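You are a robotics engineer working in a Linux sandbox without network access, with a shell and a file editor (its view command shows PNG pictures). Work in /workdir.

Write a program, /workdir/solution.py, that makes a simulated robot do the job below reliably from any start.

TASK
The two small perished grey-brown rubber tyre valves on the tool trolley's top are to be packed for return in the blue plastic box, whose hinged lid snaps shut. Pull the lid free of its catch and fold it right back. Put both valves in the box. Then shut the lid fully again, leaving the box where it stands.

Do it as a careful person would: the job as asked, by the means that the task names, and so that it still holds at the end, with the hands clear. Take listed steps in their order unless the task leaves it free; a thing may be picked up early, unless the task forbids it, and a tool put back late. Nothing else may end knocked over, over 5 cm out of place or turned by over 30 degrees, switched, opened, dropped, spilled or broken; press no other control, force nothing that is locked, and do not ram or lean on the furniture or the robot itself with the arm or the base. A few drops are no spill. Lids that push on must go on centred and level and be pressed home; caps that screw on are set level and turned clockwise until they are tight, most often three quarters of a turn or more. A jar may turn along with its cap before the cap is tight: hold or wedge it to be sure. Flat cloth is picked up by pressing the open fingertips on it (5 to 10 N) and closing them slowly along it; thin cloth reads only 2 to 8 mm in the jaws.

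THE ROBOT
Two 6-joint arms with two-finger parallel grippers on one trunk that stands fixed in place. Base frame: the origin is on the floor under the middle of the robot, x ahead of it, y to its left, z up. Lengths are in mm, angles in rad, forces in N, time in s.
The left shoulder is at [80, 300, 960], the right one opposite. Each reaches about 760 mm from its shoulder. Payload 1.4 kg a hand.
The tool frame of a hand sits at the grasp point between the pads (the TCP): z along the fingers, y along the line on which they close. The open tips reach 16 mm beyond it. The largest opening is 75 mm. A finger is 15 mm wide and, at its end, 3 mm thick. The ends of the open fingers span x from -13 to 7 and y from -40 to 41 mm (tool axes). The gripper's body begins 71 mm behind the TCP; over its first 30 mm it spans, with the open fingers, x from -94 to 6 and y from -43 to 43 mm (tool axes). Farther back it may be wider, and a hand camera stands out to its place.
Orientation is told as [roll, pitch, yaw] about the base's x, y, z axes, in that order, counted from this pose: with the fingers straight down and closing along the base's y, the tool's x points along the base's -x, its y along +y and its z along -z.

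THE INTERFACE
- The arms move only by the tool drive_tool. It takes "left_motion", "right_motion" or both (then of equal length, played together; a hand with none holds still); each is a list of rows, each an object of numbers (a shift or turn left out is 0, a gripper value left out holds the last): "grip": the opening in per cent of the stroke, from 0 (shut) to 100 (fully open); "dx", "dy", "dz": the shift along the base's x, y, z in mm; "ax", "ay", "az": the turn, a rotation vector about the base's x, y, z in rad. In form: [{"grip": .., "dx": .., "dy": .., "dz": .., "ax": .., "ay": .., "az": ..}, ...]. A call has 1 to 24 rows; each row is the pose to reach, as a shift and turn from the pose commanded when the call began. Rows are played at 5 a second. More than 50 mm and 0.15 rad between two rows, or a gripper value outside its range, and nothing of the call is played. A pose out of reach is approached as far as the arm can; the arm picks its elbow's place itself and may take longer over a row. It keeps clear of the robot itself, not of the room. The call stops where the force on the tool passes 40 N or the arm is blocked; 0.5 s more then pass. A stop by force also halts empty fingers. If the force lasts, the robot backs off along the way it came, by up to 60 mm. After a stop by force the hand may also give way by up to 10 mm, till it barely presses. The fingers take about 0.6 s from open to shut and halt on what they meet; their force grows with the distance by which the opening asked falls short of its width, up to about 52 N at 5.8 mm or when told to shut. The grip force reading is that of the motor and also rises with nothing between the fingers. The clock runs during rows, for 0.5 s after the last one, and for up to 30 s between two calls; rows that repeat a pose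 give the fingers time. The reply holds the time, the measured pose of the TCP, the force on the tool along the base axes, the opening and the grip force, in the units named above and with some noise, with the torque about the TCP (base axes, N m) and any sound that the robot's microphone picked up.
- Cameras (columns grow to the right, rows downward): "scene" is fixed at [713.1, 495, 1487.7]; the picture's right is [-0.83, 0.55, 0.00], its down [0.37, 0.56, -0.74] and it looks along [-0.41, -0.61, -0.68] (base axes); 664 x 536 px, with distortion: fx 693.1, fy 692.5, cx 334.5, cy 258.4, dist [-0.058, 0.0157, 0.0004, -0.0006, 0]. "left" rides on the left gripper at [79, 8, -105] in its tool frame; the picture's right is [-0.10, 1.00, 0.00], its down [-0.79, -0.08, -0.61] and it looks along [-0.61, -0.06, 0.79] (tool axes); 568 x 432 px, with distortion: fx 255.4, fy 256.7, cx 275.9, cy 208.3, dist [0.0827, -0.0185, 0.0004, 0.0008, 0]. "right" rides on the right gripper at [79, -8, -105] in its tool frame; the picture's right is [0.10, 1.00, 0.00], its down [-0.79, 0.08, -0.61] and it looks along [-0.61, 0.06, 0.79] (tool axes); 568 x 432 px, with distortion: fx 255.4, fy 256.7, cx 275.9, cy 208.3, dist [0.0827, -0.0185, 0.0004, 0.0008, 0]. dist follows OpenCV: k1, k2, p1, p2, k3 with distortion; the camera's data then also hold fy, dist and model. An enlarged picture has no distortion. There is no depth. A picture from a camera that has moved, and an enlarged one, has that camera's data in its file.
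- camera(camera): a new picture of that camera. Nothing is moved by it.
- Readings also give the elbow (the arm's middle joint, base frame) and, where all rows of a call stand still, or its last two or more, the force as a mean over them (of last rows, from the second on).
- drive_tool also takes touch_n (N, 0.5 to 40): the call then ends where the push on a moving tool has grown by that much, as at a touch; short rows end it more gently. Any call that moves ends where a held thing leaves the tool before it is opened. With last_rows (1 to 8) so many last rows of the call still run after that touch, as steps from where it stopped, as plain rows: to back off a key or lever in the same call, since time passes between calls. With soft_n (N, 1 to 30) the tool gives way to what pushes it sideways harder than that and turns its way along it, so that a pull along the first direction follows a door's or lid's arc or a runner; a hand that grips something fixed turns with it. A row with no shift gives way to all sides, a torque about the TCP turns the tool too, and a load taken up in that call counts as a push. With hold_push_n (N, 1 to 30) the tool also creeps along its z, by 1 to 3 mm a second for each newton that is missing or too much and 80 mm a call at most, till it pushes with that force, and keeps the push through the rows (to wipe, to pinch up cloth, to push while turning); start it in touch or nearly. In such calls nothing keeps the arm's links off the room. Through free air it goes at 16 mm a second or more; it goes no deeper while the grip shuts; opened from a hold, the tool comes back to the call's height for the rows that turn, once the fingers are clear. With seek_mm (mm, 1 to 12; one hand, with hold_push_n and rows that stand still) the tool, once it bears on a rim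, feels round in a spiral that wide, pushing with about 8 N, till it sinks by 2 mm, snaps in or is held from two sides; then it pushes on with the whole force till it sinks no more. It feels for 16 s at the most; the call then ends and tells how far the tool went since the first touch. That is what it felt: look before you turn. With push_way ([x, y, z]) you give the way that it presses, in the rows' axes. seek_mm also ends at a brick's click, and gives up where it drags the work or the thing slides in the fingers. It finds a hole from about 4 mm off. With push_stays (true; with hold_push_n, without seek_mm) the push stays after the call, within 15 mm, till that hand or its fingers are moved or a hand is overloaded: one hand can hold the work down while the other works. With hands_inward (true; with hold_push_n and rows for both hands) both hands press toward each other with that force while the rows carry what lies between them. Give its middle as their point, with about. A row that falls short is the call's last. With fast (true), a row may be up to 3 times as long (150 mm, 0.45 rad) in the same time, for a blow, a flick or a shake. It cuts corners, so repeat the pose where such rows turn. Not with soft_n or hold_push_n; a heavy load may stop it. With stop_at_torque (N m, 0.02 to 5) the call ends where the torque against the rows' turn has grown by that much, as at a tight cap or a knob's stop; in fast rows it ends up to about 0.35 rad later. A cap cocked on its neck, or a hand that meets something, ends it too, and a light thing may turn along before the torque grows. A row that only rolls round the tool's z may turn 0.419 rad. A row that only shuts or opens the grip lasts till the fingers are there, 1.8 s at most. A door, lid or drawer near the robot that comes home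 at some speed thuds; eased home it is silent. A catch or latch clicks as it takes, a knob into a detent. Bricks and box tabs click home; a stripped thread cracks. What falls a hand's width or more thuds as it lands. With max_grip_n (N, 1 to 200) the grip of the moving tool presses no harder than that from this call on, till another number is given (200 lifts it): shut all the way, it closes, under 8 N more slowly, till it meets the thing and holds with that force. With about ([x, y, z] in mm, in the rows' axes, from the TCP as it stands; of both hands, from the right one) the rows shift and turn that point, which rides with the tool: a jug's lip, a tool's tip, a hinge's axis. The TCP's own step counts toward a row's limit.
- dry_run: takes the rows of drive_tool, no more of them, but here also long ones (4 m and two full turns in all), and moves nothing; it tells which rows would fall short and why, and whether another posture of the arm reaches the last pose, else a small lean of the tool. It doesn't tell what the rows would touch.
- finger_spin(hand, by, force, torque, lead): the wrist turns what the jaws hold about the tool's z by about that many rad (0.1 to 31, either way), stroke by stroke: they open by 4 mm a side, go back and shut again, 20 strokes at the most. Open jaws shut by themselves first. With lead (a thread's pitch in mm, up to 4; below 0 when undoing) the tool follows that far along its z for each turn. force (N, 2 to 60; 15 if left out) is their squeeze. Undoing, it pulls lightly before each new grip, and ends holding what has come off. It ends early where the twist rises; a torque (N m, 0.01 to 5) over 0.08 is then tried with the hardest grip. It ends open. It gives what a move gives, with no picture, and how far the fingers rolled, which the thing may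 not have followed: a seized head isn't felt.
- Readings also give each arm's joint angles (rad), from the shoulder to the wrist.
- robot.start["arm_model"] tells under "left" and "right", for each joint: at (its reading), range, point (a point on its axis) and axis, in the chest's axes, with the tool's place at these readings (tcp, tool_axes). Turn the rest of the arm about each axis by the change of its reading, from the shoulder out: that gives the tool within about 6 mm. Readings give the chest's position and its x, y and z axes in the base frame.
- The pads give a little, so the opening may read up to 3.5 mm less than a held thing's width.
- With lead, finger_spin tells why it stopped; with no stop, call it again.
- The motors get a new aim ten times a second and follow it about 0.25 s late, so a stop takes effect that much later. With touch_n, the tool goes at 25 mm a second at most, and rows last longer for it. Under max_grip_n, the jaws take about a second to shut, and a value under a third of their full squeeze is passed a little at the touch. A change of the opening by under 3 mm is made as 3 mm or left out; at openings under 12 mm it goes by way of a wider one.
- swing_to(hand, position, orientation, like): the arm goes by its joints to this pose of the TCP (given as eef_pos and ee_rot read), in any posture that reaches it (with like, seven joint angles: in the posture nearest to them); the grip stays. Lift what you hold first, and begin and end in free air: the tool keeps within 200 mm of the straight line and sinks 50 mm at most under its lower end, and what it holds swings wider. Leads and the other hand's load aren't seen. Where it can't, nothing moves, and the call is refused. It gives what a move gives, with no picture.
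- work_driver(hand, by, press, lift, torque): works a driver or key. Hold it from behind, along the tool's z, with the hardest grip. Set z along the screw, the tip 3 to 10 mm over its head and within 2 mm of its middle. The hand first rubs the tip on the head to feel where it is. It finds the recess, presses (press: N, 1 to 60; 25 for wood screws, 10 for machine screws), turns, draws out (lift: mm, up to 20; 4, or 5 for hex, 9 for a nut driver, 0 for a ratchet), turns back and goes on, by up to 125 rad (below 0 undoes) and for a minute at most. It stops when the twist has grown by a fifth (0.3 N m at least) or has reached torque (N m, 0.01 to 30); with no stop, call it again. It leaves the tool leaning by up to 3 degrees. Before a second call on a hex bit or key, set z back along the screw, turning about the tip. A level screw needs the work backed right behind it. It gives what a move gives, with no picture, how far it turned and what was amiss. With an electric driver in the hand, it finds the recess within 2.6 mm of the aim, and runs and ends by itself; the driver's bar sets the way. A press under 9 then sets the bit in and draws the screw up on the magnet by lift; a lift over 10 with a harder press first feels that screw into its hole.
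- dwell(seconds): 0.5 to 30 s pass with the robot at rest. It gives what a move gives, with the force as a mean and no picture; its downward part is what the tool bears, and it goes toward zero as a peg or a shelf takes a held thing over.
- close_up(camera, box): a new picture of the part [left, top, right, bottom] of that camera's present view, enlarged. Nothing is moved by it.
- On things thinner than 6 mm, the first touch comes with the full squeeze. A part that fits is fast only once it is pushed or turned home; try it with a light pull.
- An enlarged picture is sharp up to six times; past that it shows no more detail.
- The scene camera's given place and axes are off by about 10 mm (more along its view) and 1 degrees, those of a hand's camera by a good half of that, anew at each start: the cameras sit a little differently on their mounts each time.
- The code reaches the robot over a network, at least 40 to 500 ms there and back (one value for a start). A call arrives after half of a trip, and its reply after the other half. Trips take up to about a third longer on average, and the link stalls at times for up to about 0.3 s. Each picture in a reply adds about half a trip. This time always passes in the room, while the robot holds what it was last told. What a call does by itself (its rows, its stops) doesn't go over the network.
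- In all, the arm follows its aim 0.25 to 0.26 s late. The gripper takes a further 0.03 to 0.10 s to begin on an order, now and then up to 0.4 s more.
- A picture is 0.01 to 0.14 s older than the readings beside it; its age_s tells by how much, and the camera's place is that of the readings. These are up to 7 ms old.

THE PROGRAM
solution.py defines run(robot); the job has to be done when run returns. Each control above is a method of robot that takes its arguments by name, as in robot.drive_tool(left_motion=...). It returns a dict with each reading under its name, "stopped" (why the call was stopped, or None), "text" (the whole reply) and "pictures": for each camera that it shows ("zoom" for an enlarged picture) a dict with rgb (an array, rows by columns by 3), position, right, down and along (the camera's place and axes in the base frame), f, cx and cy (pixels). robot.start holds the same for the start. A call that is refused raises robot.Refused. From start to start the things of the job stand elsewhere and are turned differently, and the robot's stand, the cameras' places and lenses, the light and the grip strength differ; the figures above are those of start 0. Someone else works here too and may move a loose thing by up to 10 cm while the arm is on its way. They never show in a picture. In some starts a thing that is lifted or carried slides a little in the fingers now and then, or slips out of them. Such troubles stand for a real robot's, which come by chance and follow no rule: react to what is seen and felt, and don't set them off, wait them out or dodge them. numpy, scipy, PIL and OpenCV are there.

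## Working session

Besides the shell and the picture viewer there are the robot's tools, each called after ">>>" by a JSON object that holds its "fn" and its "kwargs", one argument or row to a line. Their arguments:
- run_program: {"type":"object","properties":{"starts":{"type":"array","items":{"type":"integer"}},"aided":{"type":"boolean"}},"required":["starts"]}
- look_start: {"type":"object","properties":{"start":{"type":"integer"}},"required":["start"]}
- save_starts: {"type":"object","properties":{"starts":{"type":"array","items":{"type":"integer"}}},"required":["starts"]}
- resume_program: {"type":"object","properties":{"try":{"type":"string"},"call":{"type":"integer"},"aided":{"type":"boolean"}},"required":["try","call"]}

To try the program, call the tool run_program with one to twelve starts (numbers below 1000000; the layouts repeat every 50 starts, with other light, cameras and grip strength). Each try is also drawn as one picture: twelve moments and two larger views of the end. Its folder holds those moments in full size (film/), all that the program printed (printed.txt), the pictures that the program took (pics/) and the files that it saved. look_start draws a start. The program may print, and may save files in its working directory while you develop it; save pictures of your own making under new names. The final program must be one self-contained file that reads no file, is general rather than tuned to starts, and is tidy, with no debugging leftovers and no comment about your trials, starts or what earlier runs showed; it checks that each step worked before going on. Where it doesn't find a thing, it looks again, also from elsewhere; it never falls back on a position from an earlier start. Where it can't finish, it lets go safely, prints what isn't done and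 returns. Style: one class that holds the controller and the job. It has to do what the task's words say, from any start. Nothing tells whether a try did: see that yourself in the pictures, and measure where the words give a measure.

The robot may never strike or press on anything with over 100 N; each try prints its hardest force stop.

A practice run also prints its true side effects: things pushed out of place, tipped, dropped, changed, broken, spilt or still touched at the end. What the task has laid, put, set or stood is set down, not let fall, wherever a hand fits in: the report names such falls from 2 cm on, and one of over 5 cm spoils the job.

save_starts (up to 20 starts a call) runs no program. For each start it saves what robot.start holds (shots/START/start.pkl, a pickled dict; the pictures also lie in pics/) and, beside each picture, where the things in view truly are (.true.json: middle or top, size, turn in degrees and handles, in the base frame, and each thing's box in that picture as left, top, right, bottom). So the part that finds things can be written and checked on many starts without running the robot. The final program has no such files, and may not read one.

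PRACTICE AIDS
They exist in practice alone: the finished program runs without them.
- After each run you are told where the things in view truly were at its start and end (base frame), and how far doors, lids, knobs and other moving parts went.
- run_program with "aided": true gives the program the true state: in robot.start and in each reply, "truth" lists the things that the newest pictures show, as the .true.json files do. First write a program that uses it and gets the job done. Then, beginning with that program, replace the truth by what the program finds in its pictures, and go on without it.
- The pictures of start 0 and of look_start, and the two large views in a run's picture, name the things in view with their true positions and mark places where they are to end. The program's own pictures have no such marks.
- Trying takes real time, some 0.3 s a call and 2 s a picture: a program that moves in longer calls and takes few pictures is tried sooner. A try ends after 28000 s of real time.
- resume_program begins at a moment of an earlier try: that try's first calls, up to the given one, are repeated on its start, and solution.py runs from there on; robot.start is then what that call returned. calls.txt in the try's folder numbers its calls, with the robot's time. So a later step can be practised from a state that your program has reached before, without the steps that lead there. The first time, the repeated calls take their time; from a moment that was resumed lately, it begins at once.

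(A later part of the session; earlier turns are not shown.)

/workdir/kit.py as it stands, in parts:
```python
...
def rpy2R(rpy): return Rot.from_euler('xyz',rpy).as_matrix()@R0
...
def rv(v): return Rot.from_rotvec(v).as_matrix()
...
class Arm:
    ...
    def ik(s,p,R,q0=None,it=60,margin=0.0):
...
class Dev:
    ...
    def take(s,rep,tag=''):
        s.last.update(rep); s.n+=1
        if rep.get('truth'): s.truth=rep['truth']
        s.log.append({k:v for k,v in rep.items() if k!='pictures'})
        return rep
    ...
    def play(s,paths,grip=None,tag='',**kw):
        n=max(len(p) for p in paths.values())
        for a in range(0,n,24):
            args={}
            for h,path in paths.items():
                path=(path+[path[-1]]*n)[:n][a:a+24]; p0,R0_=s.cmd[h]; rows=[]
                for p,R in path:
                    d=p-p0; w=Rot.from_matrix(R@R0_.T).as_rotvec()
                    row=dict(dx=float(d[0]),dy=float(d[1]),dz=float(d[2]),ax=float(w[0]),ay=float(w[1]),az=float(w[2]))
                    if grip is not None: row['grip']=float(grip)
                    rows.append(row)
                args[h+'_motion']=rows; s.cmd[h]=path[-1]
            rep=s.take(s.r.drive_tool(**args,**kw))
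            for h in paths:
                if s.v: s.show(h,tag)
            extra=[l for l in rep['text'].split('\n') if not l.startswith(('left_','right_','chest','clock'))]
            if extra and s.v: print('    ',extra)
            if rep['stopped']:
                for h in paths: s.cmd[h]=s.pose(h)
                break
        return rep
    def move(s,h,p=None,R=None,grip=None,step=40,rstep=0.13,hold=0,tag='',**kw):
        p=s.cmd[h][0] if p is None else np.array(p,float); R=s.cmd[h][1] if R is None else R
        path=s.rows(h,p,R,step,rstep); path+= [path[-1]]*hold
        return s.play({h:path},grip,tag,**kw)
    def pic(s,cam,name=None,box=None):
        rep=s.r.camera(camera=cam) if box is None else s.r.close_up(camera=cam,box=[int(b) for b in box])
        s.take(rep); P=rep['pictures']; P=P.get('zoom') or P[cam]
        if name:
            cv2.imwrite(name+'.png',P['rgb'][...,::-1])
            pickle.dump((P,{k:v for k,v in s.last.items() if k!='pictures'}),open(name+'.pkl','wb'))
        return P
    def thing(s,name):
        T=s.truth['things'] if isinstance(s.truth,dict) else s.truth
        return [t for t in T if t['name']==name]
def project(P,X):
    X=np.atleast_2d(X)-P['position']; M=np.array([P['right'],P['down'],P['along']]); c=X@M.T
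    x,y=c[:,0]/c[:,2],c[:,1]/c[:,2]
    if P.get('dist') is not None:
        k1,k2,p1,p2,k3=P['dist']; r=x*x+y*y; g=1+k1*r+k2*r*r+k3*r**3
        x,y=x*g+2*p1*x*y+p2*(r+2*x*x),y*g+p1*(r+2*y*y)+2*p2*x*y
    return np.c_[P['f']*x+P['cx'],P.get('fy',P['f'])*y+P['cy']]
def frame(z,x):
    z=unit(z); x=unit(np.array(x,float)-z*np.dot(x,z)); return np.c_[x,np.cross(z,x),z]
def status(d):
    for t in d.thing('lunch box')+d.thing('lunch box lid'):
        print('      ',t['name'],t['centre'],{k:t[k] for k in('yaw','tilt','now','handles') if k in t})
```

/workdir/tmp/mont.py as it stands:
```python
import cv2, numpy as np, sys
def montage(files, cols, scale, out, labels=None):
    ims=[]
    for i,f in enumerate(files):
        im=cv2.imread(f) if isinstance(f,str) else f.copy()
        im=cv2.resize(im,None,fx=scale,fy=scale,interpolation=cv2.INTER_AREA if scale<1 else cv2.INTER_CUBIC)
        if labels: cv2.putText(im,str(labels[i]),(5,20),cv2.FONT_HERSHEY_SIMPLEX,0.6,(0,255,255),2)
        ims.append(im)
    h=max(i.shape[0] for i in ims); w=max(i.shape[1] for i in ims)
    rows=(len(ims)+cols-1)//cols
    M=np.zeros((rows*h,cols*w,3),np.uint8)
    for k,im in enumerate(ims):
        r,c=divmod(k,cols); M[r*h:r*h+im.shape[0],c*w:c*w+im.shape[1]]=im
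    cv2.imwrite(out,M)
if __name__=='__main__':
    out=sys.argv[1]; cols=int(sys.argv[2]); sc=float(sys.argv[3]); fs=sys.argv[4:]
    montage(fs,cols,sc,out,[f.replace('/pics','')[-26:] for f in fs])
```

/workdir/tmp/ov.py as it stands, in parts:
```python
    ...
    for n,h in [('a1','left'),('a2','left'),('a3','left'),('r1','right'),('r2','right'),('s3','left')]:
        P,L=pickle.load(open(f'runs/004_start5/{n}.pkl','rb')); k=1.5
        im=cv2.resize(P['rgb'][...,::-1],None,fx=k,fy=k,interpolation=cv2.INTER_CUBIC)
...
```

View /workdir/tmp/m0.png

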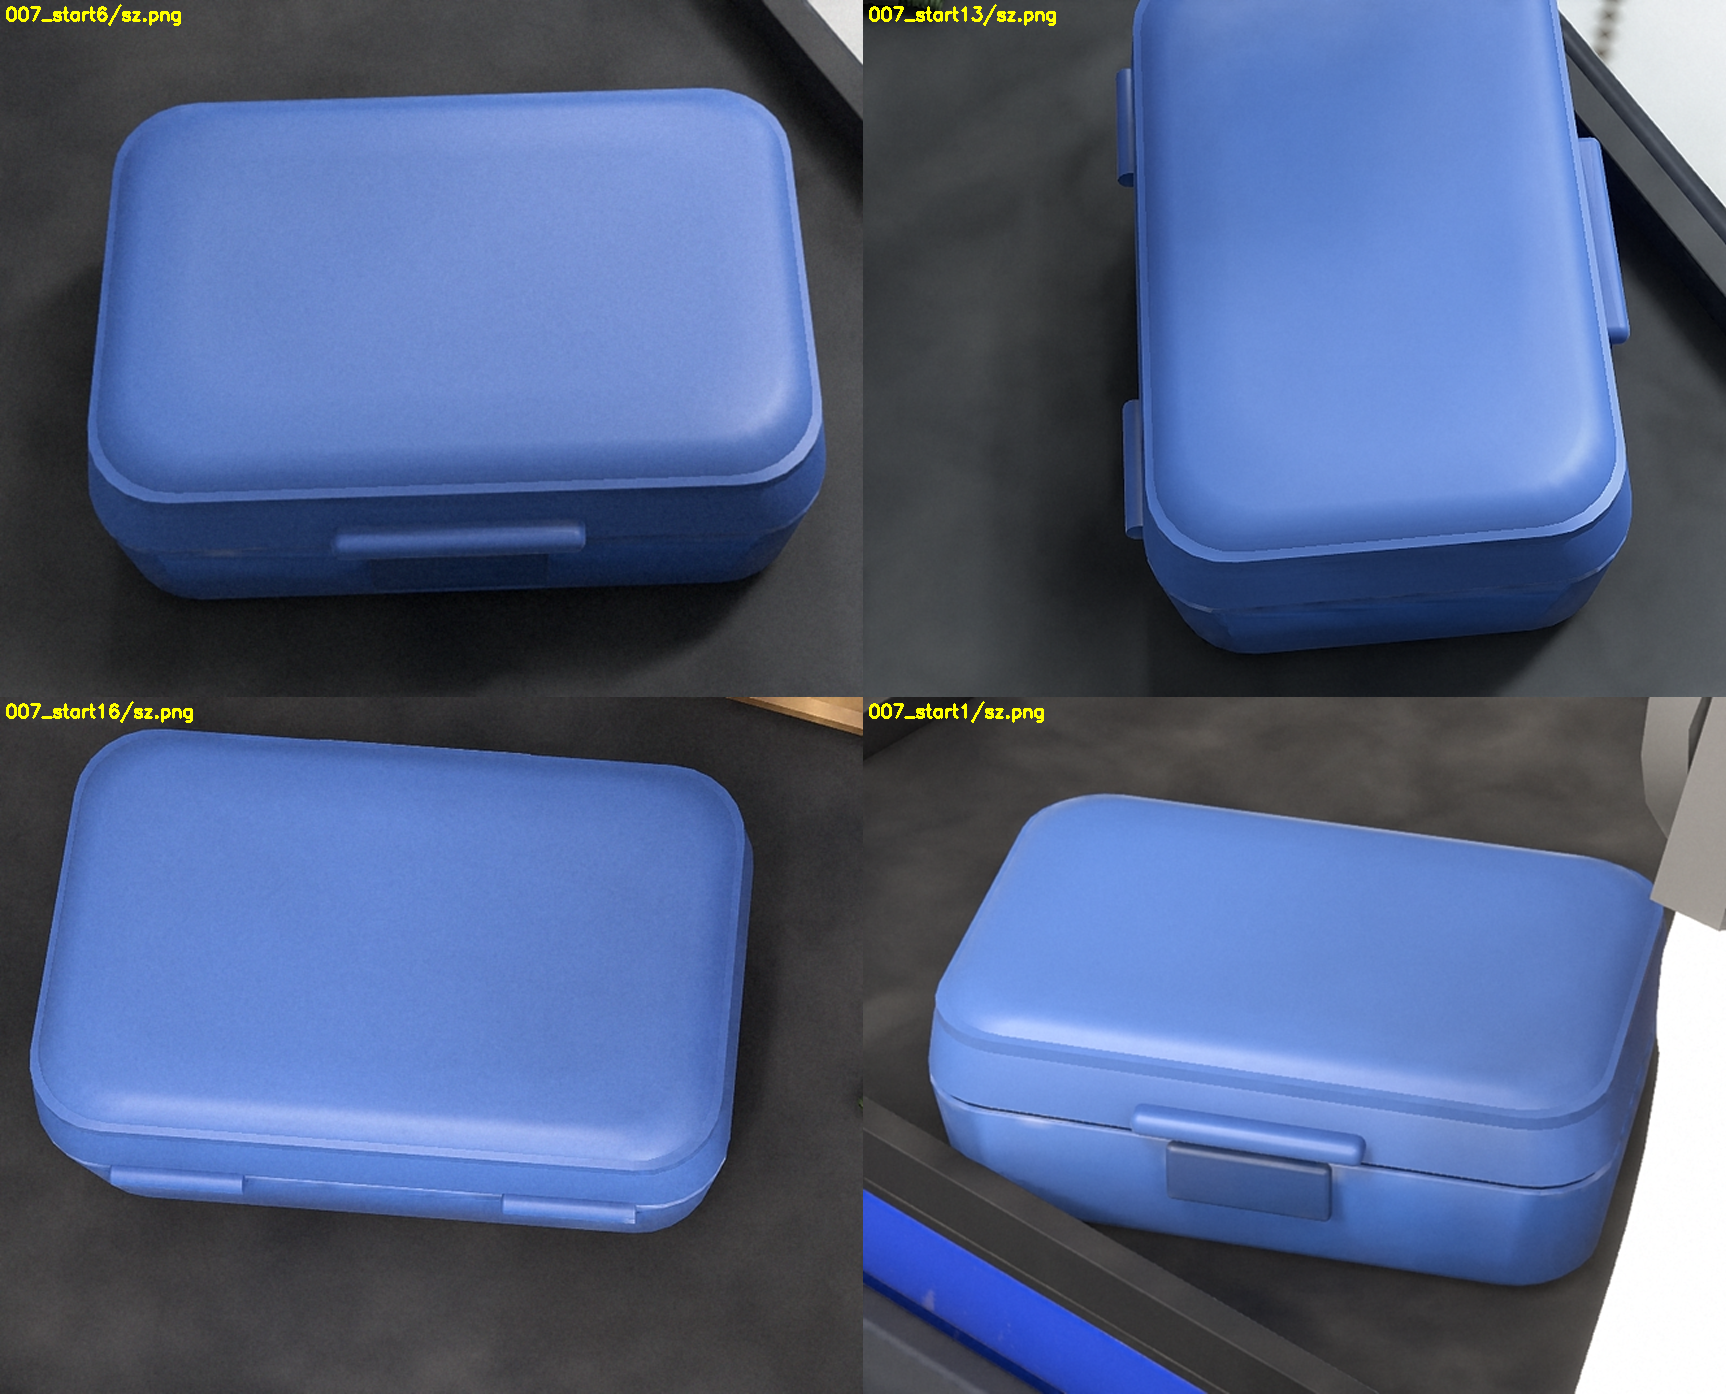

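```bash
cd /workdir; cat > tmp/shape.py <<'E'
import sys; sys.path.insert(0,'/workdir'); sys.path.insert(0,'/workdir/tmp')
from kit import *
from mont import montage
from scipy.optimize import least_squares
from scipy import ndimage as ndi
def ringp(a,b,r,z,n=7,x0=0):
    t=np.concatenate([np.linspace(0,np.pi/2,n)+k*np.pi/2 for k in range(4)])
    sx=np.repeat([1,-1,-1,1],n); sy=np.repeat([1,1,-1,-1],n)
    return np.c_[x0+sx*(a-r)+r*np.cos(t),sy*(b-r)+r*np.sin(t),np.full(4*n,z)]
def bar(x,z,rx,rz,y0,y1,n=12):
    t=np.arange(n)*2*np.pi/n
    return np.vstack([np.c_[x+rx*np.cos(t),np.full(n,y),z+rz*np.sin(t)] for y in(y0,y1)])
def cub(x0,x1,y,z0,z1): return np.array([[a,b,c] for a in(x0,x1) for b in(-y,y) for c in(z0,z1)])
names=dict(a=69,r=25,d0=6,d1=4,z1=4,dl=3,zl=60,dl2=4.5,zl2=62,dt=14,zt=67,dm=8,zm=65.5,tx=72,tr=3.5,ty=35,hx=-71,hr=3.5,hy0=38,hy1=78,px=73,pz0=23,py=24.5)
def parts(s):
    a,r=s['a'],s['r']
    body=np.vstack([ringp(a-d,105-d,max(r-d,2),z) for d,z in[(s['d0'],0),(s['d1'],s['z1']),(0,43),(0,44.5),(s['dl'],s['zl']),(s['dl2'],s['zl2']),(s['dm'],s['zm']),(s['dt'],s['zt'])]])
    tab=np.vstack([bar(s['tx'],50,s['tr'],3.5,-s['ty']+1,s['ty']-1),cub(60,s['tx'],s['ty'],47,53)])
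    return [body,tab,bar(s['hx'],44,s['hr'],s['hr'],s['hy0'],s['hy1']),bar(s['hx'],44,s['hr'],s['hr'],-s['hy0'],-s['hy1']),cub(60,s['px'],s['py'],s['pz0'],42)]
def sdist(pts,polys):
    D=[]
    for v in polys:
        h=v[cv2.convexHull(v.astype(np.float32),returnPoints=False).ravel()]
        e=np.roll(h,-1,0)-h; n=np.c_[e[:,1],-e[:,0]]; n/=np.linalg.norm(n,axis=1)[:,None]+1e-12
        D.append((pts@n.T-(h*n).sum(1)).max(1))
    return np.min(D,0)
def contour(rgb):
    f=cv2.GaussianBlur(rgb.astype(np.float32),(0,0),0.8); bl=f[...,2]-f[...,0]
    m=(bl>22)&(f[...,1]>0.33*f[...,2])&(f[...,2]>1.25*f[...,0])
    m=cv2.morphologyEx(m.astype(np.uint8),cv2.MORPH_OPEN,np.ones((3,3)))
    n,l,st,_=cv2.connectedComponentsWithStats(m); m=l==1+np.argmax(st[1:,4]); m=ndi.binary_fill_holes(m)
    c=max(cv2.findContours(m.astype(np.uint8),0,1)[0],key=len)[:,0].astype(float)
    cs=ndi.gaussian_filter1d(c,2.5,axis=0,mode='wrap'); t=np.roll(cs,-1,0)-np.roll(cs,1,0); nn=np.c_[t[:,1],-t[:,0]]; nn/=np.linalg.norm(nn,axis=1)[:,None]+1e-9
    k=np.arange(-3,3.01,0.25); S=cs[:,None]+nn[:,None]*k[None,:,None]
    v=ndi.map_coordinates(bl,[S[...,1],S[...,0]],order=1,mode='nearest'); g=np.abs(np.gradient(v,axis=1))**3
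    o=(g*k).sum(1)/(g.sum(1)+1e-9); p=cs+nn*o[:,None]
    ok=(c[:,0]>3)&(c[:,1]>3)&(c[:,0]<m.shape[1]-4)&(c[:,1]<m.shape[0]-4)
    return p[ok][::2]
if __name__=='__main__':
    V=[]
    for run,f in [('007_start6','sz'),('007_start13','sz'),('007_start16','sz'),('007_start1','sz'),('004_start5','s3'),('005_start5','r2'),('004_start5','r2'),('004_start5','r1'),('004_start5','a1'),('004_start5','a2')]:
        P,L=pickle.load(open(f'runs/{run}/{f}.pkl','rb')); s=int(run.split('start')[1])
        T={t['name']:t for t in json.load(open(f'shots/{s}/pics/000_scene.true.json'))['things']}
        if f!='sz': continue
        l=T['lunch box lid']; dd=np.array(l['handles'][0])-l['pivot']; c=np.array(T['lunch box']['centre']); c[2]=770
        V.append((P,c,rv([0,0,np.arctan2(dd[1],dd[0])]),contour(P['rgb'])))
    keys=list(names); s0=np.array([names[k] for k in keys],float)
    def polys(x,i):
        s=dict(zip(keys,s0+x[:len(keys)])); P,c,R,_=V[i]; e=x[len(keys)+6*i:][:6]
        return [project(P,p@(rv(e[3:]/100)@R).T+c+e[:3]) for p in parts(s)]
    def res(x):
        r=[sdist(V[i][3],polys(x,i)) for i in range(len(V))]
        pr=np.tile([10,10,10,1.7,1.7,1.7],len(V))
        return np.concatenate(r+[x[:len(keys)]/2,x[len(keys):]/pr])
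    x=np.zeros(len(keys)+6*len(V))
    for fs in(10,2,0.6):
        x=least_squares(res,x+1e-3,loss='cauchy',f_scale=fs,diff_step=None,jac=lambda x:np.array([(res(x+0.02*e)-res(x-0.02*e))/0.04 for e in np.eye(len(x))]).T,max_nfev=25).x
    print({k:round(v,1) for k,v in zip(keys,(s0+x[:len(keys)]).tolist())}); print(np.round(x[len(keys):].reshape(-1,6),1))
    ims=[]
    for i,(P,c,R,pts) in enumerate(V):
        k=1.3; im=cv2.resize(P['rgb'][...,::-1],None,fx=k,fy=k,interpolation=cv2.INTER_CUBIC)
        s=dict(zip(keys,s0+x[:len(keys)])); e=x[len(keys)+6*i:][:6]
        PL=polys(x,i); print(np.median(np.abs(sdist(pts,PL))))
        for v in PL: cv2.polylines(im,[np.round((cv2.convexHull(v.astype(np.float32))+.5)*k*16-8).astype(np.int32)],True,(0,255,255),1,cv2.LINE_AA,4)
        for d,z in[(0,43.5),(s['dl'],s['zl'])]:
            v=project(P,ringp(s['a']-d,105-d,s['r']-d,z)@(rv(e[3:]/100)@R).T+c+e[:3]); cv2.polylines(im,[np.round((v+.5)*k*16-8).astype(np.int32)],True,(0,0,255),1,cv2.LINE_AA,4)
        ims.append(im)
    montage(ims,2,1.0,'tmp/m0.png')
E
time python3 tmp/shape.py
```

```text
{'a': 69.6, 'r': 26.8, 'd0': 10.4, 'd1': 7.0, 'z1': 2.8, 'dl': 2.6, 'zl': 67.1, 'dl2': 4.5, 'zl2': 62.0, 'dt': 14.0, 'zt': 67.0, 'dm': 9.1, 'zm': 72.6, 'tx': 72.9, 'tr': 2.8, 'ty': 36.4, 'hx': -74.6, 'hr': -0.2, 'hy0': 33.3, 'hy1': 81.0, 'px': 72.4, 'pz0': 23.2, 'py': 24.0}
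[[ -4.9   5.7   8.4   0.2   0.6  -1.6]
 [-28.3  -3.8   6.3  -2.    2.3  -0.8]
 [ 15.4  13.6   8.7   0.9  -1.    1. ]
 [ -6.9  -9.6  14.2   0.6   1.    0. ]]
0.09796882327293588
0.16729750188616777
0.11430299737968141
0.20161937470109592
real	0m17.185s
user	0m22.818s
sys	0m0.092s
```

View /workdir/tmp/m0.png

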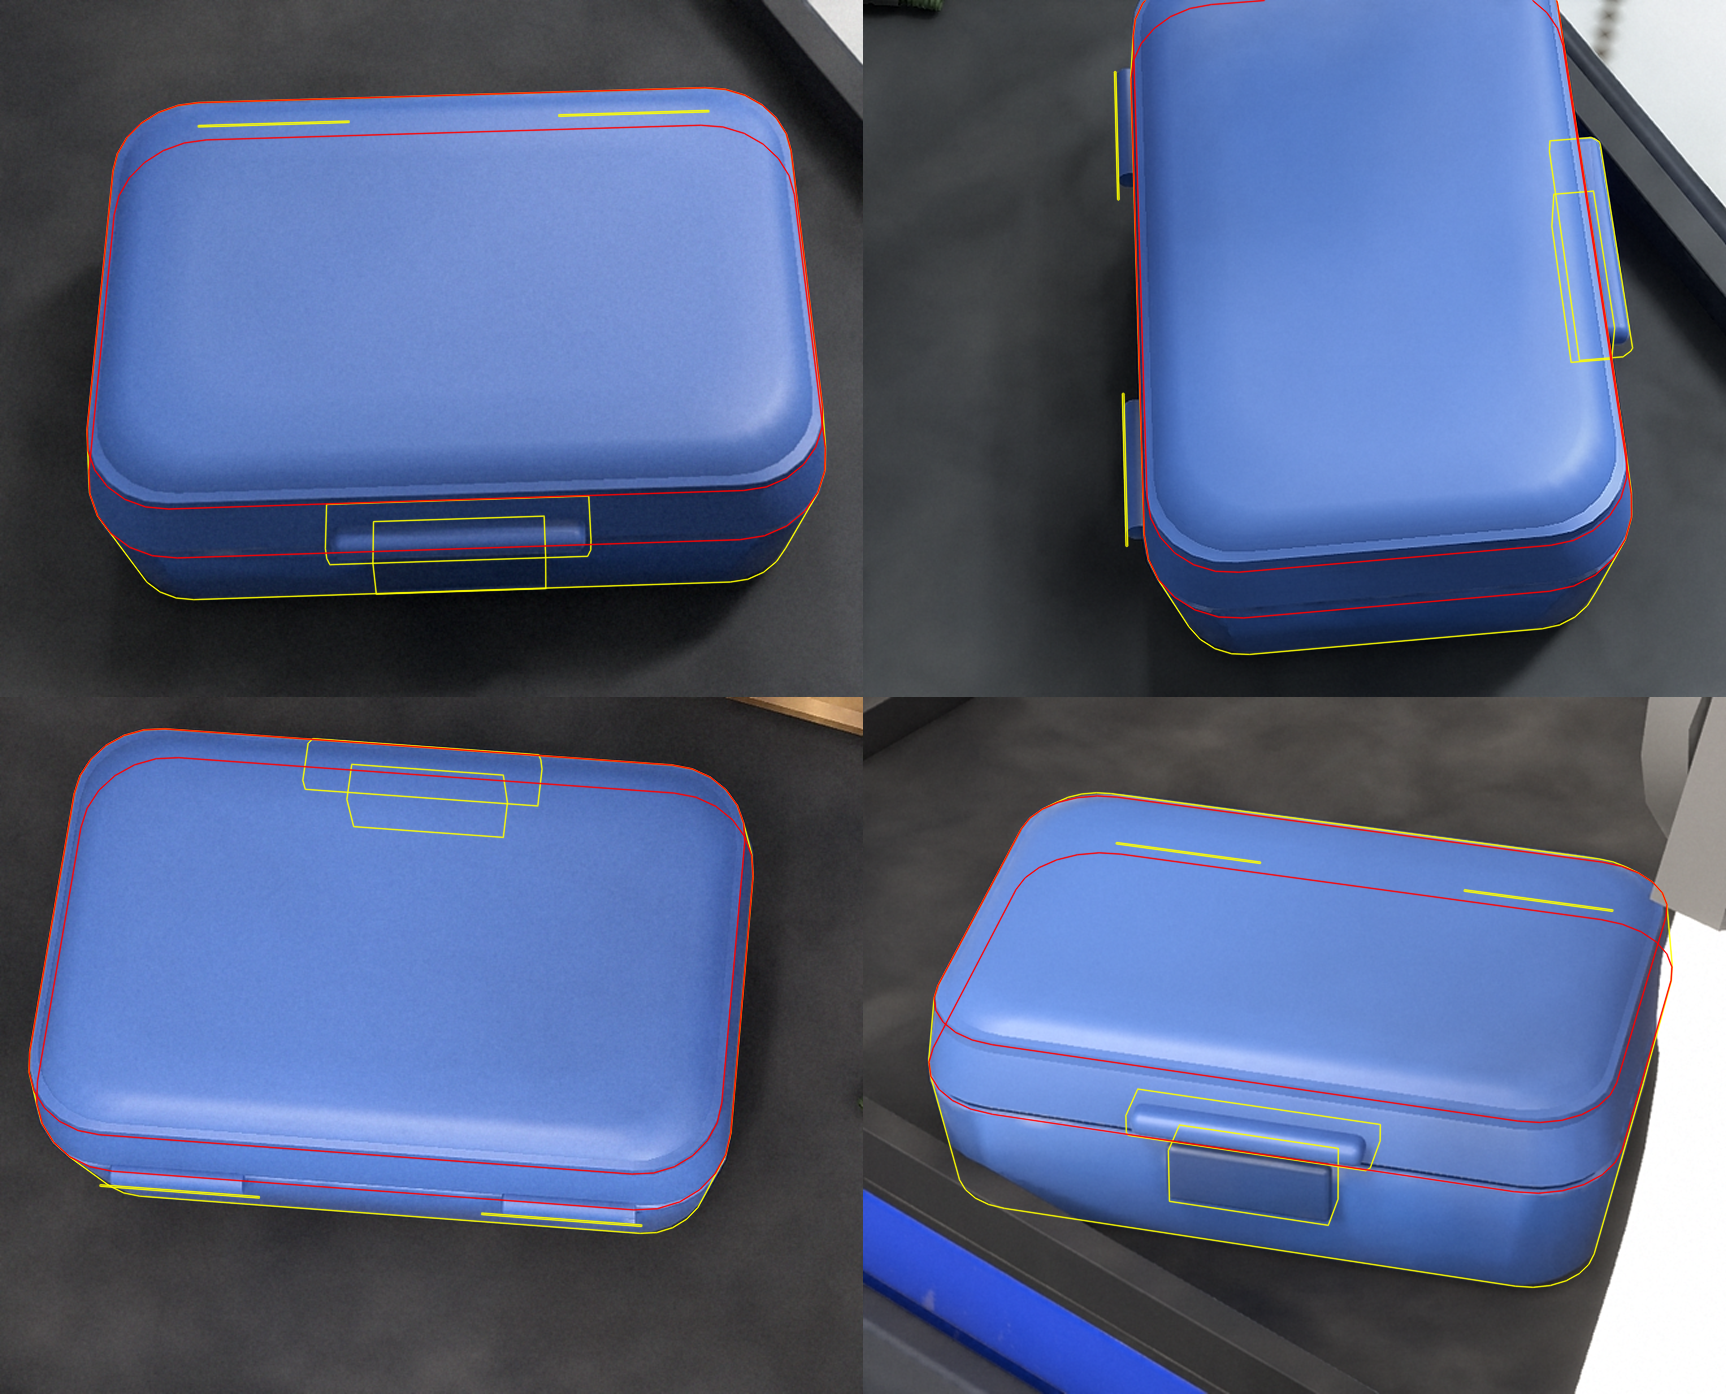

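```bash
cd /workdir; cat > solution.py <<'E'
import sys; sys.path.insert(0,'/workdir')
from kit import *
def run(robot):
    d=Dev(robot); h='left'
    c=np.array(d.thing('lunch box')[0]['centre'])
    R=rpy2R([0,-0.3,0])
    d.move(h,[400,300,930],R,grip=0)
    d.move(h,[480,300,830],R,tag='over mat')
    for z in (800,790,780,770,760,750,740):
        d.move(h,[480,300,z],step=5,hold=2,tag='down %d'%z)
        if d.last[h+'_wrist_force'][2]>20: break
    for y in (290,280,270,260,250,240):
        d.move(h,[480,y,z],step=5,hold=2,tag='drag')
    d.move(h,[480,270,900])
    d.move(h,[c[0]-10,c[1],890])
    for z in (870,860,850,840,830,820,810):
        d.move(h,[c[0]-10,c[1],z],step=5,hold=2,tag='down %d'%z)
        if d.last[h+'_wrist_force'][2]>20: break
    for y in (10,20,30,40,50):
        d.move(h,[c[0]-10,c[1]+y,z],step=5,hold=2,tag='drag'); d.pic('scene'); status(d)
E
sed -i "s/if not l.startswith(('left_','right_','chest','clock'))/if not l.startswith(('left','right','chest','clock'))/" kit.py
```

```text
(no output)
```

>>> {"fn": "run_program", "kwargs": {
  "starts": [5],
  "aided": true
}}

```text
start 5: the program ran to its end; ended at 51 s after 34 calls; force stops 0; side effects: lunch box lid is still touched; picture: runs/008_start5/film.png
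truly, at the start (base frame, mm): lunch box lid middle [540.0, 117.0, 837.0], turned to -0.0 degrees (shut 0.0, open 105.0); perished snap-in valve middle [573.0, -100.0, 779.0], turned -133.0 degrees; perished snap-in valve middle [573.0, -149.0, 779.0], turned -172.0 degrees; leak finder bottle middle [570.0, -245.0, 865.0], turned -110.0 degrees; lunch box middle [543.0, 117.0, 791.0], turned -87.0 degrees; sockets drawer middle [538.0, 45.0, 676.0], slid to 0.0 (shut 0.0, open 349.0); paste brush middle [693.0, -73.0, 778.0], turned -98.0 degrees; spanners drawer middle [538.0, 45.0, 601.0], slid to 0.0 (shut 0.0, open 349.0)
truly, at the end (base frame, mm): lunch box lid middle [549.0, 124.0, 837.0], turned to -0.0 degrees (shut 0.0, open 105.0); perished snap-in valve middle [573.0, -100.0, 779.0], turned -133.0 degrees; perished snap-in valve middle [573.0, -149.0, 779.0], turned -172.0 degrees; lunch box middle [552.0, 124.0, 792.0], turned -86.0 degrees; leak finder bottle middle [570.0, -245.0, 865.0], turned -110.0 degrees; sockets drawer middle [538.0, 45.0, 676.0], slid to 0.0 (shut 0.0, open 349.0); spanners drawer middle [538.0, 45.0, 601.0], slid to 0.0 (shut 0.0, open 349.0); paste brush middle [693.0, -73.0, 778.0], turned -98.0 degrees; long tyre lever middle [790.0, 45.0, 777.0], turned -88.0 degrees; valves drawer middle [531.0, 45.0, 510.0], slid to 0.0 (shut 0.0, open 349.0); fitting trolley middle [623.0, 45.0, 395.0], turned -90.0 degrees
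truly, parts that move: lunch box lid turns from 0 (shut) to 105 (open) degrees: -0 at the start, -0 to -0 on the way, -0 at the end; sockets drawer slides from 0 (shut) to 349 (open) mm: 0 at the start, 0 to 0 on the way, 0 at the end; spanners drawer slides from 0 (shut) to 349 (open) mm: 0 at the start, 0 to 0 on the way, 0 at the end; valves drawer slides from 0 (shut) to 349 (open) mm: 0 at the start, 0 to 0 on the way, 0 at the end
] roterr [-0.5 -0.6 -0.3] F [-0.1, 0.3, 2.5] T [0.0, 0.06, -0.03] gap 0.0 gf 43.6 stop None
[20] down 850 t=33.7 left pos [533.4 115.  867.4] err [ 0.4 -2.  17.4] roterr [-0.5 -0.8 -0.3] F [4.4, -2.3, 7.1] T [0.01, 0.1, -0.04] gap 0.0 gf 43.5 stop None
[21] down 840 t=35.3 left pos [533.3 115.3 866.4] err [ 0.3 -1.7 26.4] roterr [-0.7 -1.  -0.2] F [7.0, -2.5, 11.8] T [0.06, 0.2, -0.02] gap 0.0 gf 43.4 stop None
[22] down 830 t=36.9 left pos [533.  115.1 865.7] err [ 0.  -1.9 35.7] roterr [-0.8 -1.4 -0.2] F [5.1, -1.8, 13.6] T [0.04, 0.26, 0.0] gap 0.0 gf 44.5 stop None
[23] down 820 t=38.5 left pos [532.8 115.1 864.7] err [-0.2 -1.9 44.7] roterr [-0.8 -1.6 -0.2] F [2.4, -0.4, 15.6] T [0.13, 0.38, 0.01] gap 0.0 gf 44.2 stop None
[24] down 810 t=40.2 left pos [532.3 115.3 864. ] err [-0.7 -1.7 54. ] roterr [-1.  -1.9 -0.2] F [-0.4, -0.7, 17.5] T [0.16, 0.44, 0.03] gap 0.0 gf 44.3 stop None
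[25] drag t=41.8 left pos [532.3 117.  864.1] err [ -0.7 -10.   54.1] roterr [-1.8 -2.1 -0.6] F [-1.6, -1.9, 17.6] T [0.16, 0.43, 0.05] gap 0.0 gf 44.6 stop None
       lunch box [543.0, 117.0, 792.0] {'yaw': -87.0, 'tilt': 0}
       lunch box lid [540.0, 117.0, 837.0] {'now': -0.0, 'handles': [[471.0, 113.0, 820.0]]}
[27] drag t=43.9 left pos [532.1 118.4 864. ] err [ -0.9 -18.6  54. ] roterr [-3.4 -2.2 -1. ] F [-0.3, -2.9, 18.6] T [0.1, 0.41, 0.05] gap 0.0 gf 44.6 stop None
       lunch box [543.0, 117.0, 792.0] {'yaw': -87.0, 'tilt': 0}
       lunch box lid [540.0, 117.0, 837.0] {'now': -0.0, 'handles': [[471.0, 113.0, 820.0]]}
[29] drag t=46.0 left pos [532.3 120.  863.8] err [ -0.7 -27.   53.8] roterr [-5.2 -2.4 -1.4] F [-1.5, -4.0, 17.3] T [0.14, 0.4, 0.05] gap 0.0 gf 44.5 stop None
       lunch box [543.0, 117.0, 792.0] {'yaw': -87.0, 'tilt': 0}
       lunch box lid [540.0, 117.0, 837.0] {'now': -0.0, 'handles': [[471.0, 113.0, 820.0]]}
[31] drag t=48.1 left pos [532.3 121.6 863.9] err [ -0.7 -35.4  53.9] roterr [-6.7 -2.4 -2. ] F [-2.3, -4.1, 16.2] T [0.13, 0.41, 0.08] gap 0.0 gf 44.5 stop None
       lunch box [543.0, 117.0, 792.0] {'yaw': -87.0, 'tilt': 0}
       lunch box lid [541.0, 117.0, 837.0] {'now': -0.0, 'handles': [[471.0, 113.0, 820.0]]}
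[33] drag t=50.2 left pos [540.2 129.6 864.6] err [  7.2 -37.4  54.6] roterr [-8.1 -3.8 -1.9] F [-2.3, -3.6, 16.2] T [-0.09, 0.31, 0.03] gap 0.0 gf 44.1 stop None
       lunch box [552.0, 124.0, 792.0] {'yaw': -86.0, 'tilt': 0}
       lunch box lid [549.0, 124.0, 837.0] {'now': -0.0, 'handles': [[480.0, 120.0, 820.0]]}
```

```bash
cd /workdir; cut -c1-175 runs/008_start5/printed.txt | head -21
```

```text
[1]  t=1.3 left pos [400.2 300.3 928.4] err [ 0.2  0.3 -1.6] roterr [-0.2  0.9  0.1] F [5.5, 0.6, 2.0] T [-0.01, 0.07, 0.02] gap 0.0 gf 44.2 stop None
[2] over mat t=2.9 left pos [477.4 300.1 831.4] err [-2.6  0.1  1.4] roterr [-0.2  0.1  0. ] F [-6.5, -0.1, 0.6] T [0.0, 0.0, -0.03] gap 0.0 gf 44.2 stop None
[3] down 800 t=5.4 left pos [483.6 300.  806. ] err [3.6 0.  6. ] roterr [-0.2 -0.5  0. ] F [0.9, 0.4, 2.2] T [-0.02, 0.03, -0.04] gap 0.0 gf 44.2 stop None
[4] down 790 t=7.0 left pos [483.3 300.2 795.3] err [3.3 0.2 5.3] roterr [-0.1 -0.7  0.1] F [0.5, 0.2, 1.7] T [-0.01, 0.05, -0.02] gap 0.0 gf 43.7 stop None
[5] down 780 t=8.7 left pos [483.  300.4 790.4] err [ 3.   0.4 10.4] roterr [-0.1 -0.8  0.1] F [0.0, -0.6, 5.4] T [-0.11, 0.11, 0.01] gap 0.0 gf 44.0 stop None
[6] down 770 t=10.3 left pos [483.  300.2 789.5] err [ 3.   0.2 19.5] roterr [-0.1 -0.8  0.1] F [-2.5, 0.8, 9.5] T [-0.03, 0.1, -0.03] gap 0.0 gf 44.4 stop None
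[7] down 760 t=11.9 left pos [483.3 300.  788.5] err [ 3.3  0.  28.5] roterr [-0.1 -0.8  0.1] F [-3.4, -0.3, 14.0] T [0.03, 0.18, 0.01] gap 0.0 gf 44.0 stop None
[8] down 750 t=13.5 left pos [483.4 300.1 787.5] err [ 3.4  0.1 37.5] roterr [-0.1 -0.8  0.1] F [-5.1, 1.2, 18.2] T [0.0, 0.24, -0.03] gap 0.0 gf 44.1 stop None
[9] down 740 t=15.1 left pos [483.5 300.1 786.2] err [ 3.5  0.1 46.2] roterr [-0.1 -0.8  0.1] F [-7.6, -0.1, 23.3] T [0.03, 0.34, -0.01] gap 0.0 gf 44.2 stop None
[10] drag t=16.7 left pos [483.4 297.9 786.5] err [ 3.4  7.9 46.5] roterr [ 1.1 -0.8  0.1] F [-8.0, 1.9, 23.1] T [-0.06, 0.37, -0.04] gap 0.0 gf 44.0 stop None
[11] drag t=18.4 left pos [483.6 296.  786.4] err [ 3.6 16.  46.4] roterr [ 3.1 -0.8  0.4] F [-9.1, 1.8, 23.9] T [-0.03, 0.39, -0.1] gap 0.0 gf 44.2 stop None
[12] drag t=20.0 left pos [483.3 294.4 786.5] err [ 3.3 24.4 46.5] roterr [ 5.  -0.8  0.8] F [-8.6, 4.8, 22.9] T [0.0, 0.37, -0.07] gap 0.0 gf 43.4 stop None
[13] drag t=21.6 left pos [483.2 292.6 786.6] err [ 3.2 32.6 46.6] roterr [ 6.8 -0.7  1.2] F [-7.9, 5.7, 22.5] T [-0.01, 0.36, -0.07] gap 0.0 gf 44.2 stop None
[14] drag t=23.2 left pos [483.4 291.  786.5] err [ 3.4 41.  46.5] roterr [ 8.8 -0.8  1.5] F [-6.6, 5.9, 22.6] T [0.05, 0.44, -0.07] gap 0.0 gf 43.7 stop None
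[15] drag t=24.8 left pos [483.4 288.9 786.3] err [ 3.4 48.9 46.3] roterr [10.8 -0.8  1.8] F [-8.4, 8.1, 22.8] T [0.03, 0.31, -0.12] gap 0.0 gf 44.1 stop None
[16]  t=26.6 left pos [476.3 269.7 891.6] err [-3.7 -0.3 -8.4] roterr [0.5 1.  0.1] F [-3.5, 0.6, -2.7] T [0.05, -0.08, 0.04] gap 0.0 gf 44.3 stop None
[17]  t=28.4 left pos [532.8 117.3 893.9] err [-0.2  0.3  3.9] roterr [-0.3 -0.4 -0.2] F [-9.7, 4.6, -3.5] T [-0.04, -0.06, -0.05] gap 0.0 gf 44.7 stop None
[18] down 870 t=30.5 left pos [533.2 115.8 876.2] err [ 0.2 -1.2  6.2] roterr [-0.4 -0.4 -0.2] F [-0.4, -0.3, 0.8] T [0.02, 0.07, -0.09] gap 0.0 gf 44.6 stop None
[19] down 860 t=32.1 left pos [534.1 115.4 868.1] err [ 1.1 -1.6  8.1] roterr [-0.5 -0.6 -0.3] F [-0.1, 0.3, 2.5] T [0.0, 0.06, -0.03] gap 0.0 gf 43.6 stop None
[20] down 850 t=33.7 left pos [533.4 115.  867.4] err [ 0.4 -2.  17.4] roterr [-0.5 -0.8 -0.3] F [4.4, -2.3, 7.1] T [0.01, 0.1, -0.04] gap 0.0 gf 43.5 stop None
[21] down 840 t=35.3 left pos [533.3 115.3 866.4] err [ 0.3 -1.7 26.4] roterr [-0.7 -1.  -0.2] F [7.0, -2.5, 11.8] T [0.06, 0.2, -0.02] gap 0.0 gf 43.4 stop None
```

```bash
cd /workdir; python3 - <<'E'
s=open('kit.py').read()
s=s.replace("s.log.append({k:v for k,v in rep.items() if k!='pictures'})","s.log.append({**{k:v for k,v in rep.items() if k!='pictures'},'cmd':dict(s.cmd)}); pickle.dump(s.log,open('log.pkl','wb'))")
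open('kit.py','w').write(s)
E
cat > plan_test.py <<'E'
from kit import *
def over(front,th,roll=0):
    f=np.array([np.cos(front),np.sin(front),0]); up=np.array([0,0,1.])
    z=-np.cos(th)*up-np.sin(th)*f
    return rv(f*roll)@frame(z,-f+up*1e-3)
def out(front,th):
    f=np.array([np.cos(front),np.sin(front),0]); up=np.array([0,0,1.])
    z=-np.cos(th)*up-np.sin(th)*f
    return frame(z,f)
r=np.radians
c=np.array([470,139,770.]); fr=r(-88); h=np.array([473,67,820.])
views=[('right',[400,-150,1000],rpy2R([0,0,0.4])),
 ('right',h+[0,-120,110],out(fr,r(10))),
 ('right',h+[0,-90,40],out(fr,r(35))),
 ('right',h+[0,-90,10],out(fr,r(52))),
 ('right',[420,-130,1000],rpy2R([0,0,0])),
 ('right',[350,-300,1000],rpy2R([0,0,0])),
 ('left',[400,250,1000],rpy2R([0,0,0])),
 ('left',c+[20,0,230],rpy2R([0,0.1,0])),
 ('left',c+[0,0,130],rpy2R([0,0.1,0])),
 ('left',c+[-140,0,100],rpy2R([0,-0.5,0])),
 ('left',c+[-170,0,75],rpy2R([0,-0.85,0])),
 ('left',c+[-60,130,160],rpy2R([0,-0.3,-0.8])),
 ('left',c+[0,150,70],out(fr+np.pi,r(45))),
 ('left',c+[0,50,170],over(fr,r(0))),
 ('left',h+[0,0,140],over(fr,r(10))),
 ('left',h+[0,0,60],over(fr,r(10))),
 ('left',h+[0,-10,50],over(fr,r(30))),
 ('left',h+[0,-25,25],over(fr,r(40))),
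 ('left',h+[0,50,70],over(fr,r(30))),
]
if __name__=='__main__':
    d=pickle.load(open('/workdir/shots/0/start.pkl','rb'))
    A={h:Arm(d['arm_model'][h]) for h in('left','right')}
    for a,p,R in views:
        q,e=A[a].ik(np.array(p,float),R); print(a,np.round(q,2),round(e,1))
E
python3 plan_test.py
python3 - <<'E'
import sys; sys.path.insert(0,'/workdir')
from kit import *
for s in range(0,30,3):
    d=pickle.load(open(f'/workdir/shots/{s}/start.pkl','rb'))
    for h in('left','right'):
        P=d['pictures'][h]; R=rpy2R(d[h+'_ee_rot']); print(s,h,np.round(R.T@(P['position']-d[h+'_eef_pos']),1),np.round(R.T@P['along'],3),end=' ')
    print()
E
```

```text
right [0.41 0.61 0.94 1.54 1.57 0.01] 16.9
right [ 0.56  0.98  0.57  1.51  1.42 -1.03] 0.0
right [ 0.48  0.76  1.29  0.8   1.03 -1.04] 0.0
right [ 0.39  0.74  1.56  0.41  0.74 -1.02] 0.0
right [0.4  0.77 0.65 1.54 1.57 0.4 ] 57.4
right [0.   0.24 1.48 1.43 1.57 0.  ] 0.0
left [0.13 0.47 1.17 1.51 1.57 0.13] 0.0
left [0.32 1.12 0.03 1.54 1.54 0.32] 98.7
left [0.33 1.16 0.36 1.54 1.54 0.33] 56.2
left [0.61 0.03 2.28 0.42 1.85 0.55] 0.0
left [ 0.84 -0.11  2.69 -0.09  2.16  0.64] 0.1
left [ 0.07  0.23  1.75  0.93  1.37 -0.7 ] 0.1
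left [-0.18  0.71  1.5   1.08  0.8  -1.78] 0.0
left [ 0.36  0.69  1.06  1.4   1.57 -1.18] 0.0
left [ 0.63  1.19  0.07  1.54  1.71 -0.9 ] 72.3
left [ 0.63  1.33  0.14  1.54  1.71 -0.9 ] 22.8
left [ 0.72  1.44  0.08  1.54  1.95 -0.77] 77.6
left [ 0.77  1.52  0.07  1.54  2.05 -0.69] 95.6
left [ 0.63  1.42  0.03  1.54  1.98 -0.85] 70.6
0 left [  79.     8.3 -104.5] [-0.61  -0.059  0.79 ] 0 right [  79.    -8.3 -103.9] [-0.61   0.062  0.79 ] 
3 left [  79.1    8.4 -104.6] [-0.61  -0.062  0.79 ] 3 right [  78.9   -8.  -104.2] [-0.609  0.057  0.791] 
6 left [  79.     8.3 -104.5] [-0.609 -0.059  0.791] 6 right [  78.8   -8.  -104.4] [-0.608  0.06   0.792] 
9 left [  79.     8.6 -105. ] [-0.608 -0.063  0.792] 9 right [  79.1   -8.2 -104.1] [-0.609  0.057  0.791] 
12 left [  79.2    8.4 -104.6] [-0.61  -0.059  0.79 ] 12 right [  79.    -7.9 -104.5] [-0.61   0.059  0.791] 
15 left [  79.     8.2 -104.8] [-0.608 -0.058  0.791] 15 right [  78.9   -8.  -104.3] [-0.608  0.06   0.791] 
18 left [  79.2    8.1 -104.6] [-0.61  -0.058  0.79 ] 18 right [  79.1   -7.9 -104. ] [-0.61  0.06  0.79] 
21 left [  79.3    8.8 -104.6] [-0.61  -0.061  0.79 ] 21 right [  78.7   -8.3 -104.4] [-0.609  0.059  0.791] 
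24 left [  78.8    8.3 -104.8] [-0.609 -0.059  0.791] 24 right [  79.1   -8.1 -104.2] [-0.61  0.06  0.79] 
27 left [  78.9    8.3 -104.8] [-0.61  -0.058  0.79 ] 27 right [  78.7   -8.2 -104.2] [-0.608  0.061  0.791] 
```

```bash
cd /workdir; python3 - <<'E'
from kit import *
d=pickle.load(open('/workdir/shots/0/start.pkl','rb'))
A=Arm(d['arm_model']['left'])
for z in(785,820,950):
  for roll in(0,90,115):
    row=[]
    for tilt in(-30,-20,-10,0,10,20,30,45,60,75):
        R=rpy2R([0,-np.radians(tilt),0])@rv([0,0,np.radians(roll)]); best=0;q=None
        for r in range(250,800,10):
            q,e=A.ik(np.array([60+r,300,z]),R,q,it=40)
            if e<1: best=r
            elif best: break
        row.append((tilt,best))
    print(z,roll,row)
import json
print()
for s in range(30):
    T={t['name']:t for t in json.load(open(f'shots/{s}/pics/000_scene.true.json'))['things']}
    l=T['lunch box lid']; h=np.array(l['handles'][0]); dd=h-l['pivot']; fr=np.degrees(np.arctan2(dd[1],dd[0]))
    o=[]
    for b in([60,300],[60,-300]):
        v=h[:2]-b; o.append((round(np.hypot(*v)),round((fr-np.degrees(np.arctan2(v[1],v[0]))+180)%360-180)))
    print(s,'tab radius, front rel. to radial: L',o[0],'R',o[1])
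E
```

```text
785 0 [(-30, 340), (-20, 400), (-10, 440), (0, 480), (10, 530), (20, 570), (30, 610), (45, 670), (60, 720), (75, 750)]
785 90 [(-30, 370), (-20, 430), (-10, 480), (0, 530), (10, 570), (20, 610), (30, 650), (45, 700), (60, 740), (75, 0)]
785 115 [(-30, 380), (-20, 450), (-10, 500), (0, 550), (10, 590), (20, 630), (30, 670), (45, 710), (60, 740), (75, 0)]
820 0 [(-30, 330), (-20, 380), (-10, 430), (0, 480), (10, 520), (20, 560), (30, 610), (45, 670), (60, 720), (75, 750)]
820 90 [(-30, 350), (-20, 420), (-10, 470), (0, 520), (10, 560), (20, 610), (30, 650), (45, 700), (60, 740), (75, 760)]
820 115 [(-30, 360), (-20, 430), (-10, 490), (0, 540), (10, 580), (20, 620), (30, 660), (45, 710), (60, 750), (75, 0)]
950 0 [(-30, 0), (-20, 260), (-10, 340), (0, 410), (10, 470), (20, 520), (30, 570), (45, 640), (60, 700), (75, 740)]
950 90 [(-30, 0), (-20, 260), (-10, 370), (0, 450), (10, 520), (20, 570), (30, 610), (45, 680), (60, 730), (75, 760)]
950 115 [(-30, 0), (-20, 260), (-10, 390), (0, 470), (10, 540), (20, 590), (30, 630), (45, 690), (60, 740), (75, 770)]

0 tab radius, front rel. to radial: L (474, -58) R (553, -129)
1 tab radius, front rel. to radial: L (413, -116) R (482, 161)
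2 tab radius, front rel. to radial: L (459, 80) R (700, 22)
3 tab radius, front rel. to radial: L (477, -20) R (651, -82)
4 tab radius, front rel. to radial: L (442, 71) R (709, 13)
5 tab radius, front rel. to radial: L (452, -152) R (583, 138)
6 tab radius, front rel. to radial: L (499, 70) R (714, 14)
7 tab radius, front rel. to radial: L (497, 0) R (690, -58)
8 tab radius, front rel. to radial: L (472, 46) R (712, -10)
9 tab radius, front rel. to radial: L (468, 155) R (710, 99)
10 tab radius, front rel. to radial: L (437, -144) R (479, 134)
11 tab radius, front rel. to radial: L (576, -77) R (673, -134)
12 tab radius, front rel. to radial: L (583, -19) R (717, -73)
13 tab radius, front rel. to radial: L (351, -170) R (477, 98)
14 tab radius, front rel. to radial: L (508, -10) R (673, -69)
15 tab radius, front rel. to radial: L (421, 80) R (737, 26)
16 tab radius, front rel. to radial: L (506, 27) R (630, -36)
17 tab radius, front rel. to radial: L (552, 46) R (630, -15)
18 tab radius, front rel. to radial: L (398, 124) R (626, 57)
19 tab radius, front rel. to radial: L (376, -164) R (505, 112)
20 tab radius, front rel. to radial: L (591, 36) R (621, -24)
21 tab radius, front rel. to radial: L (466, -73) R (636, -136)
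22 tab radius, front rel. to radial: L (375, -124) R (643, 170)
23 tab radius, front rel. to radial: L (520, 36) R (780, -14)
24 tab radius, front rel. to radial: L (474, -84) R (649, -146)
25 tab radius, front rel. to radial: L (426, -82) R (551, -156)
26 tab radius, front rel. to radial: L (326, 172) R (612, 99)
27 tab radius, front rel. to radial: L (500, -163) R (652, 136)
28 tab radius, front rel. to radial: L (536, -56) R (585, -121)
29 tab radius, front rel. to radial: L (633, -29) R (768, -78)
```

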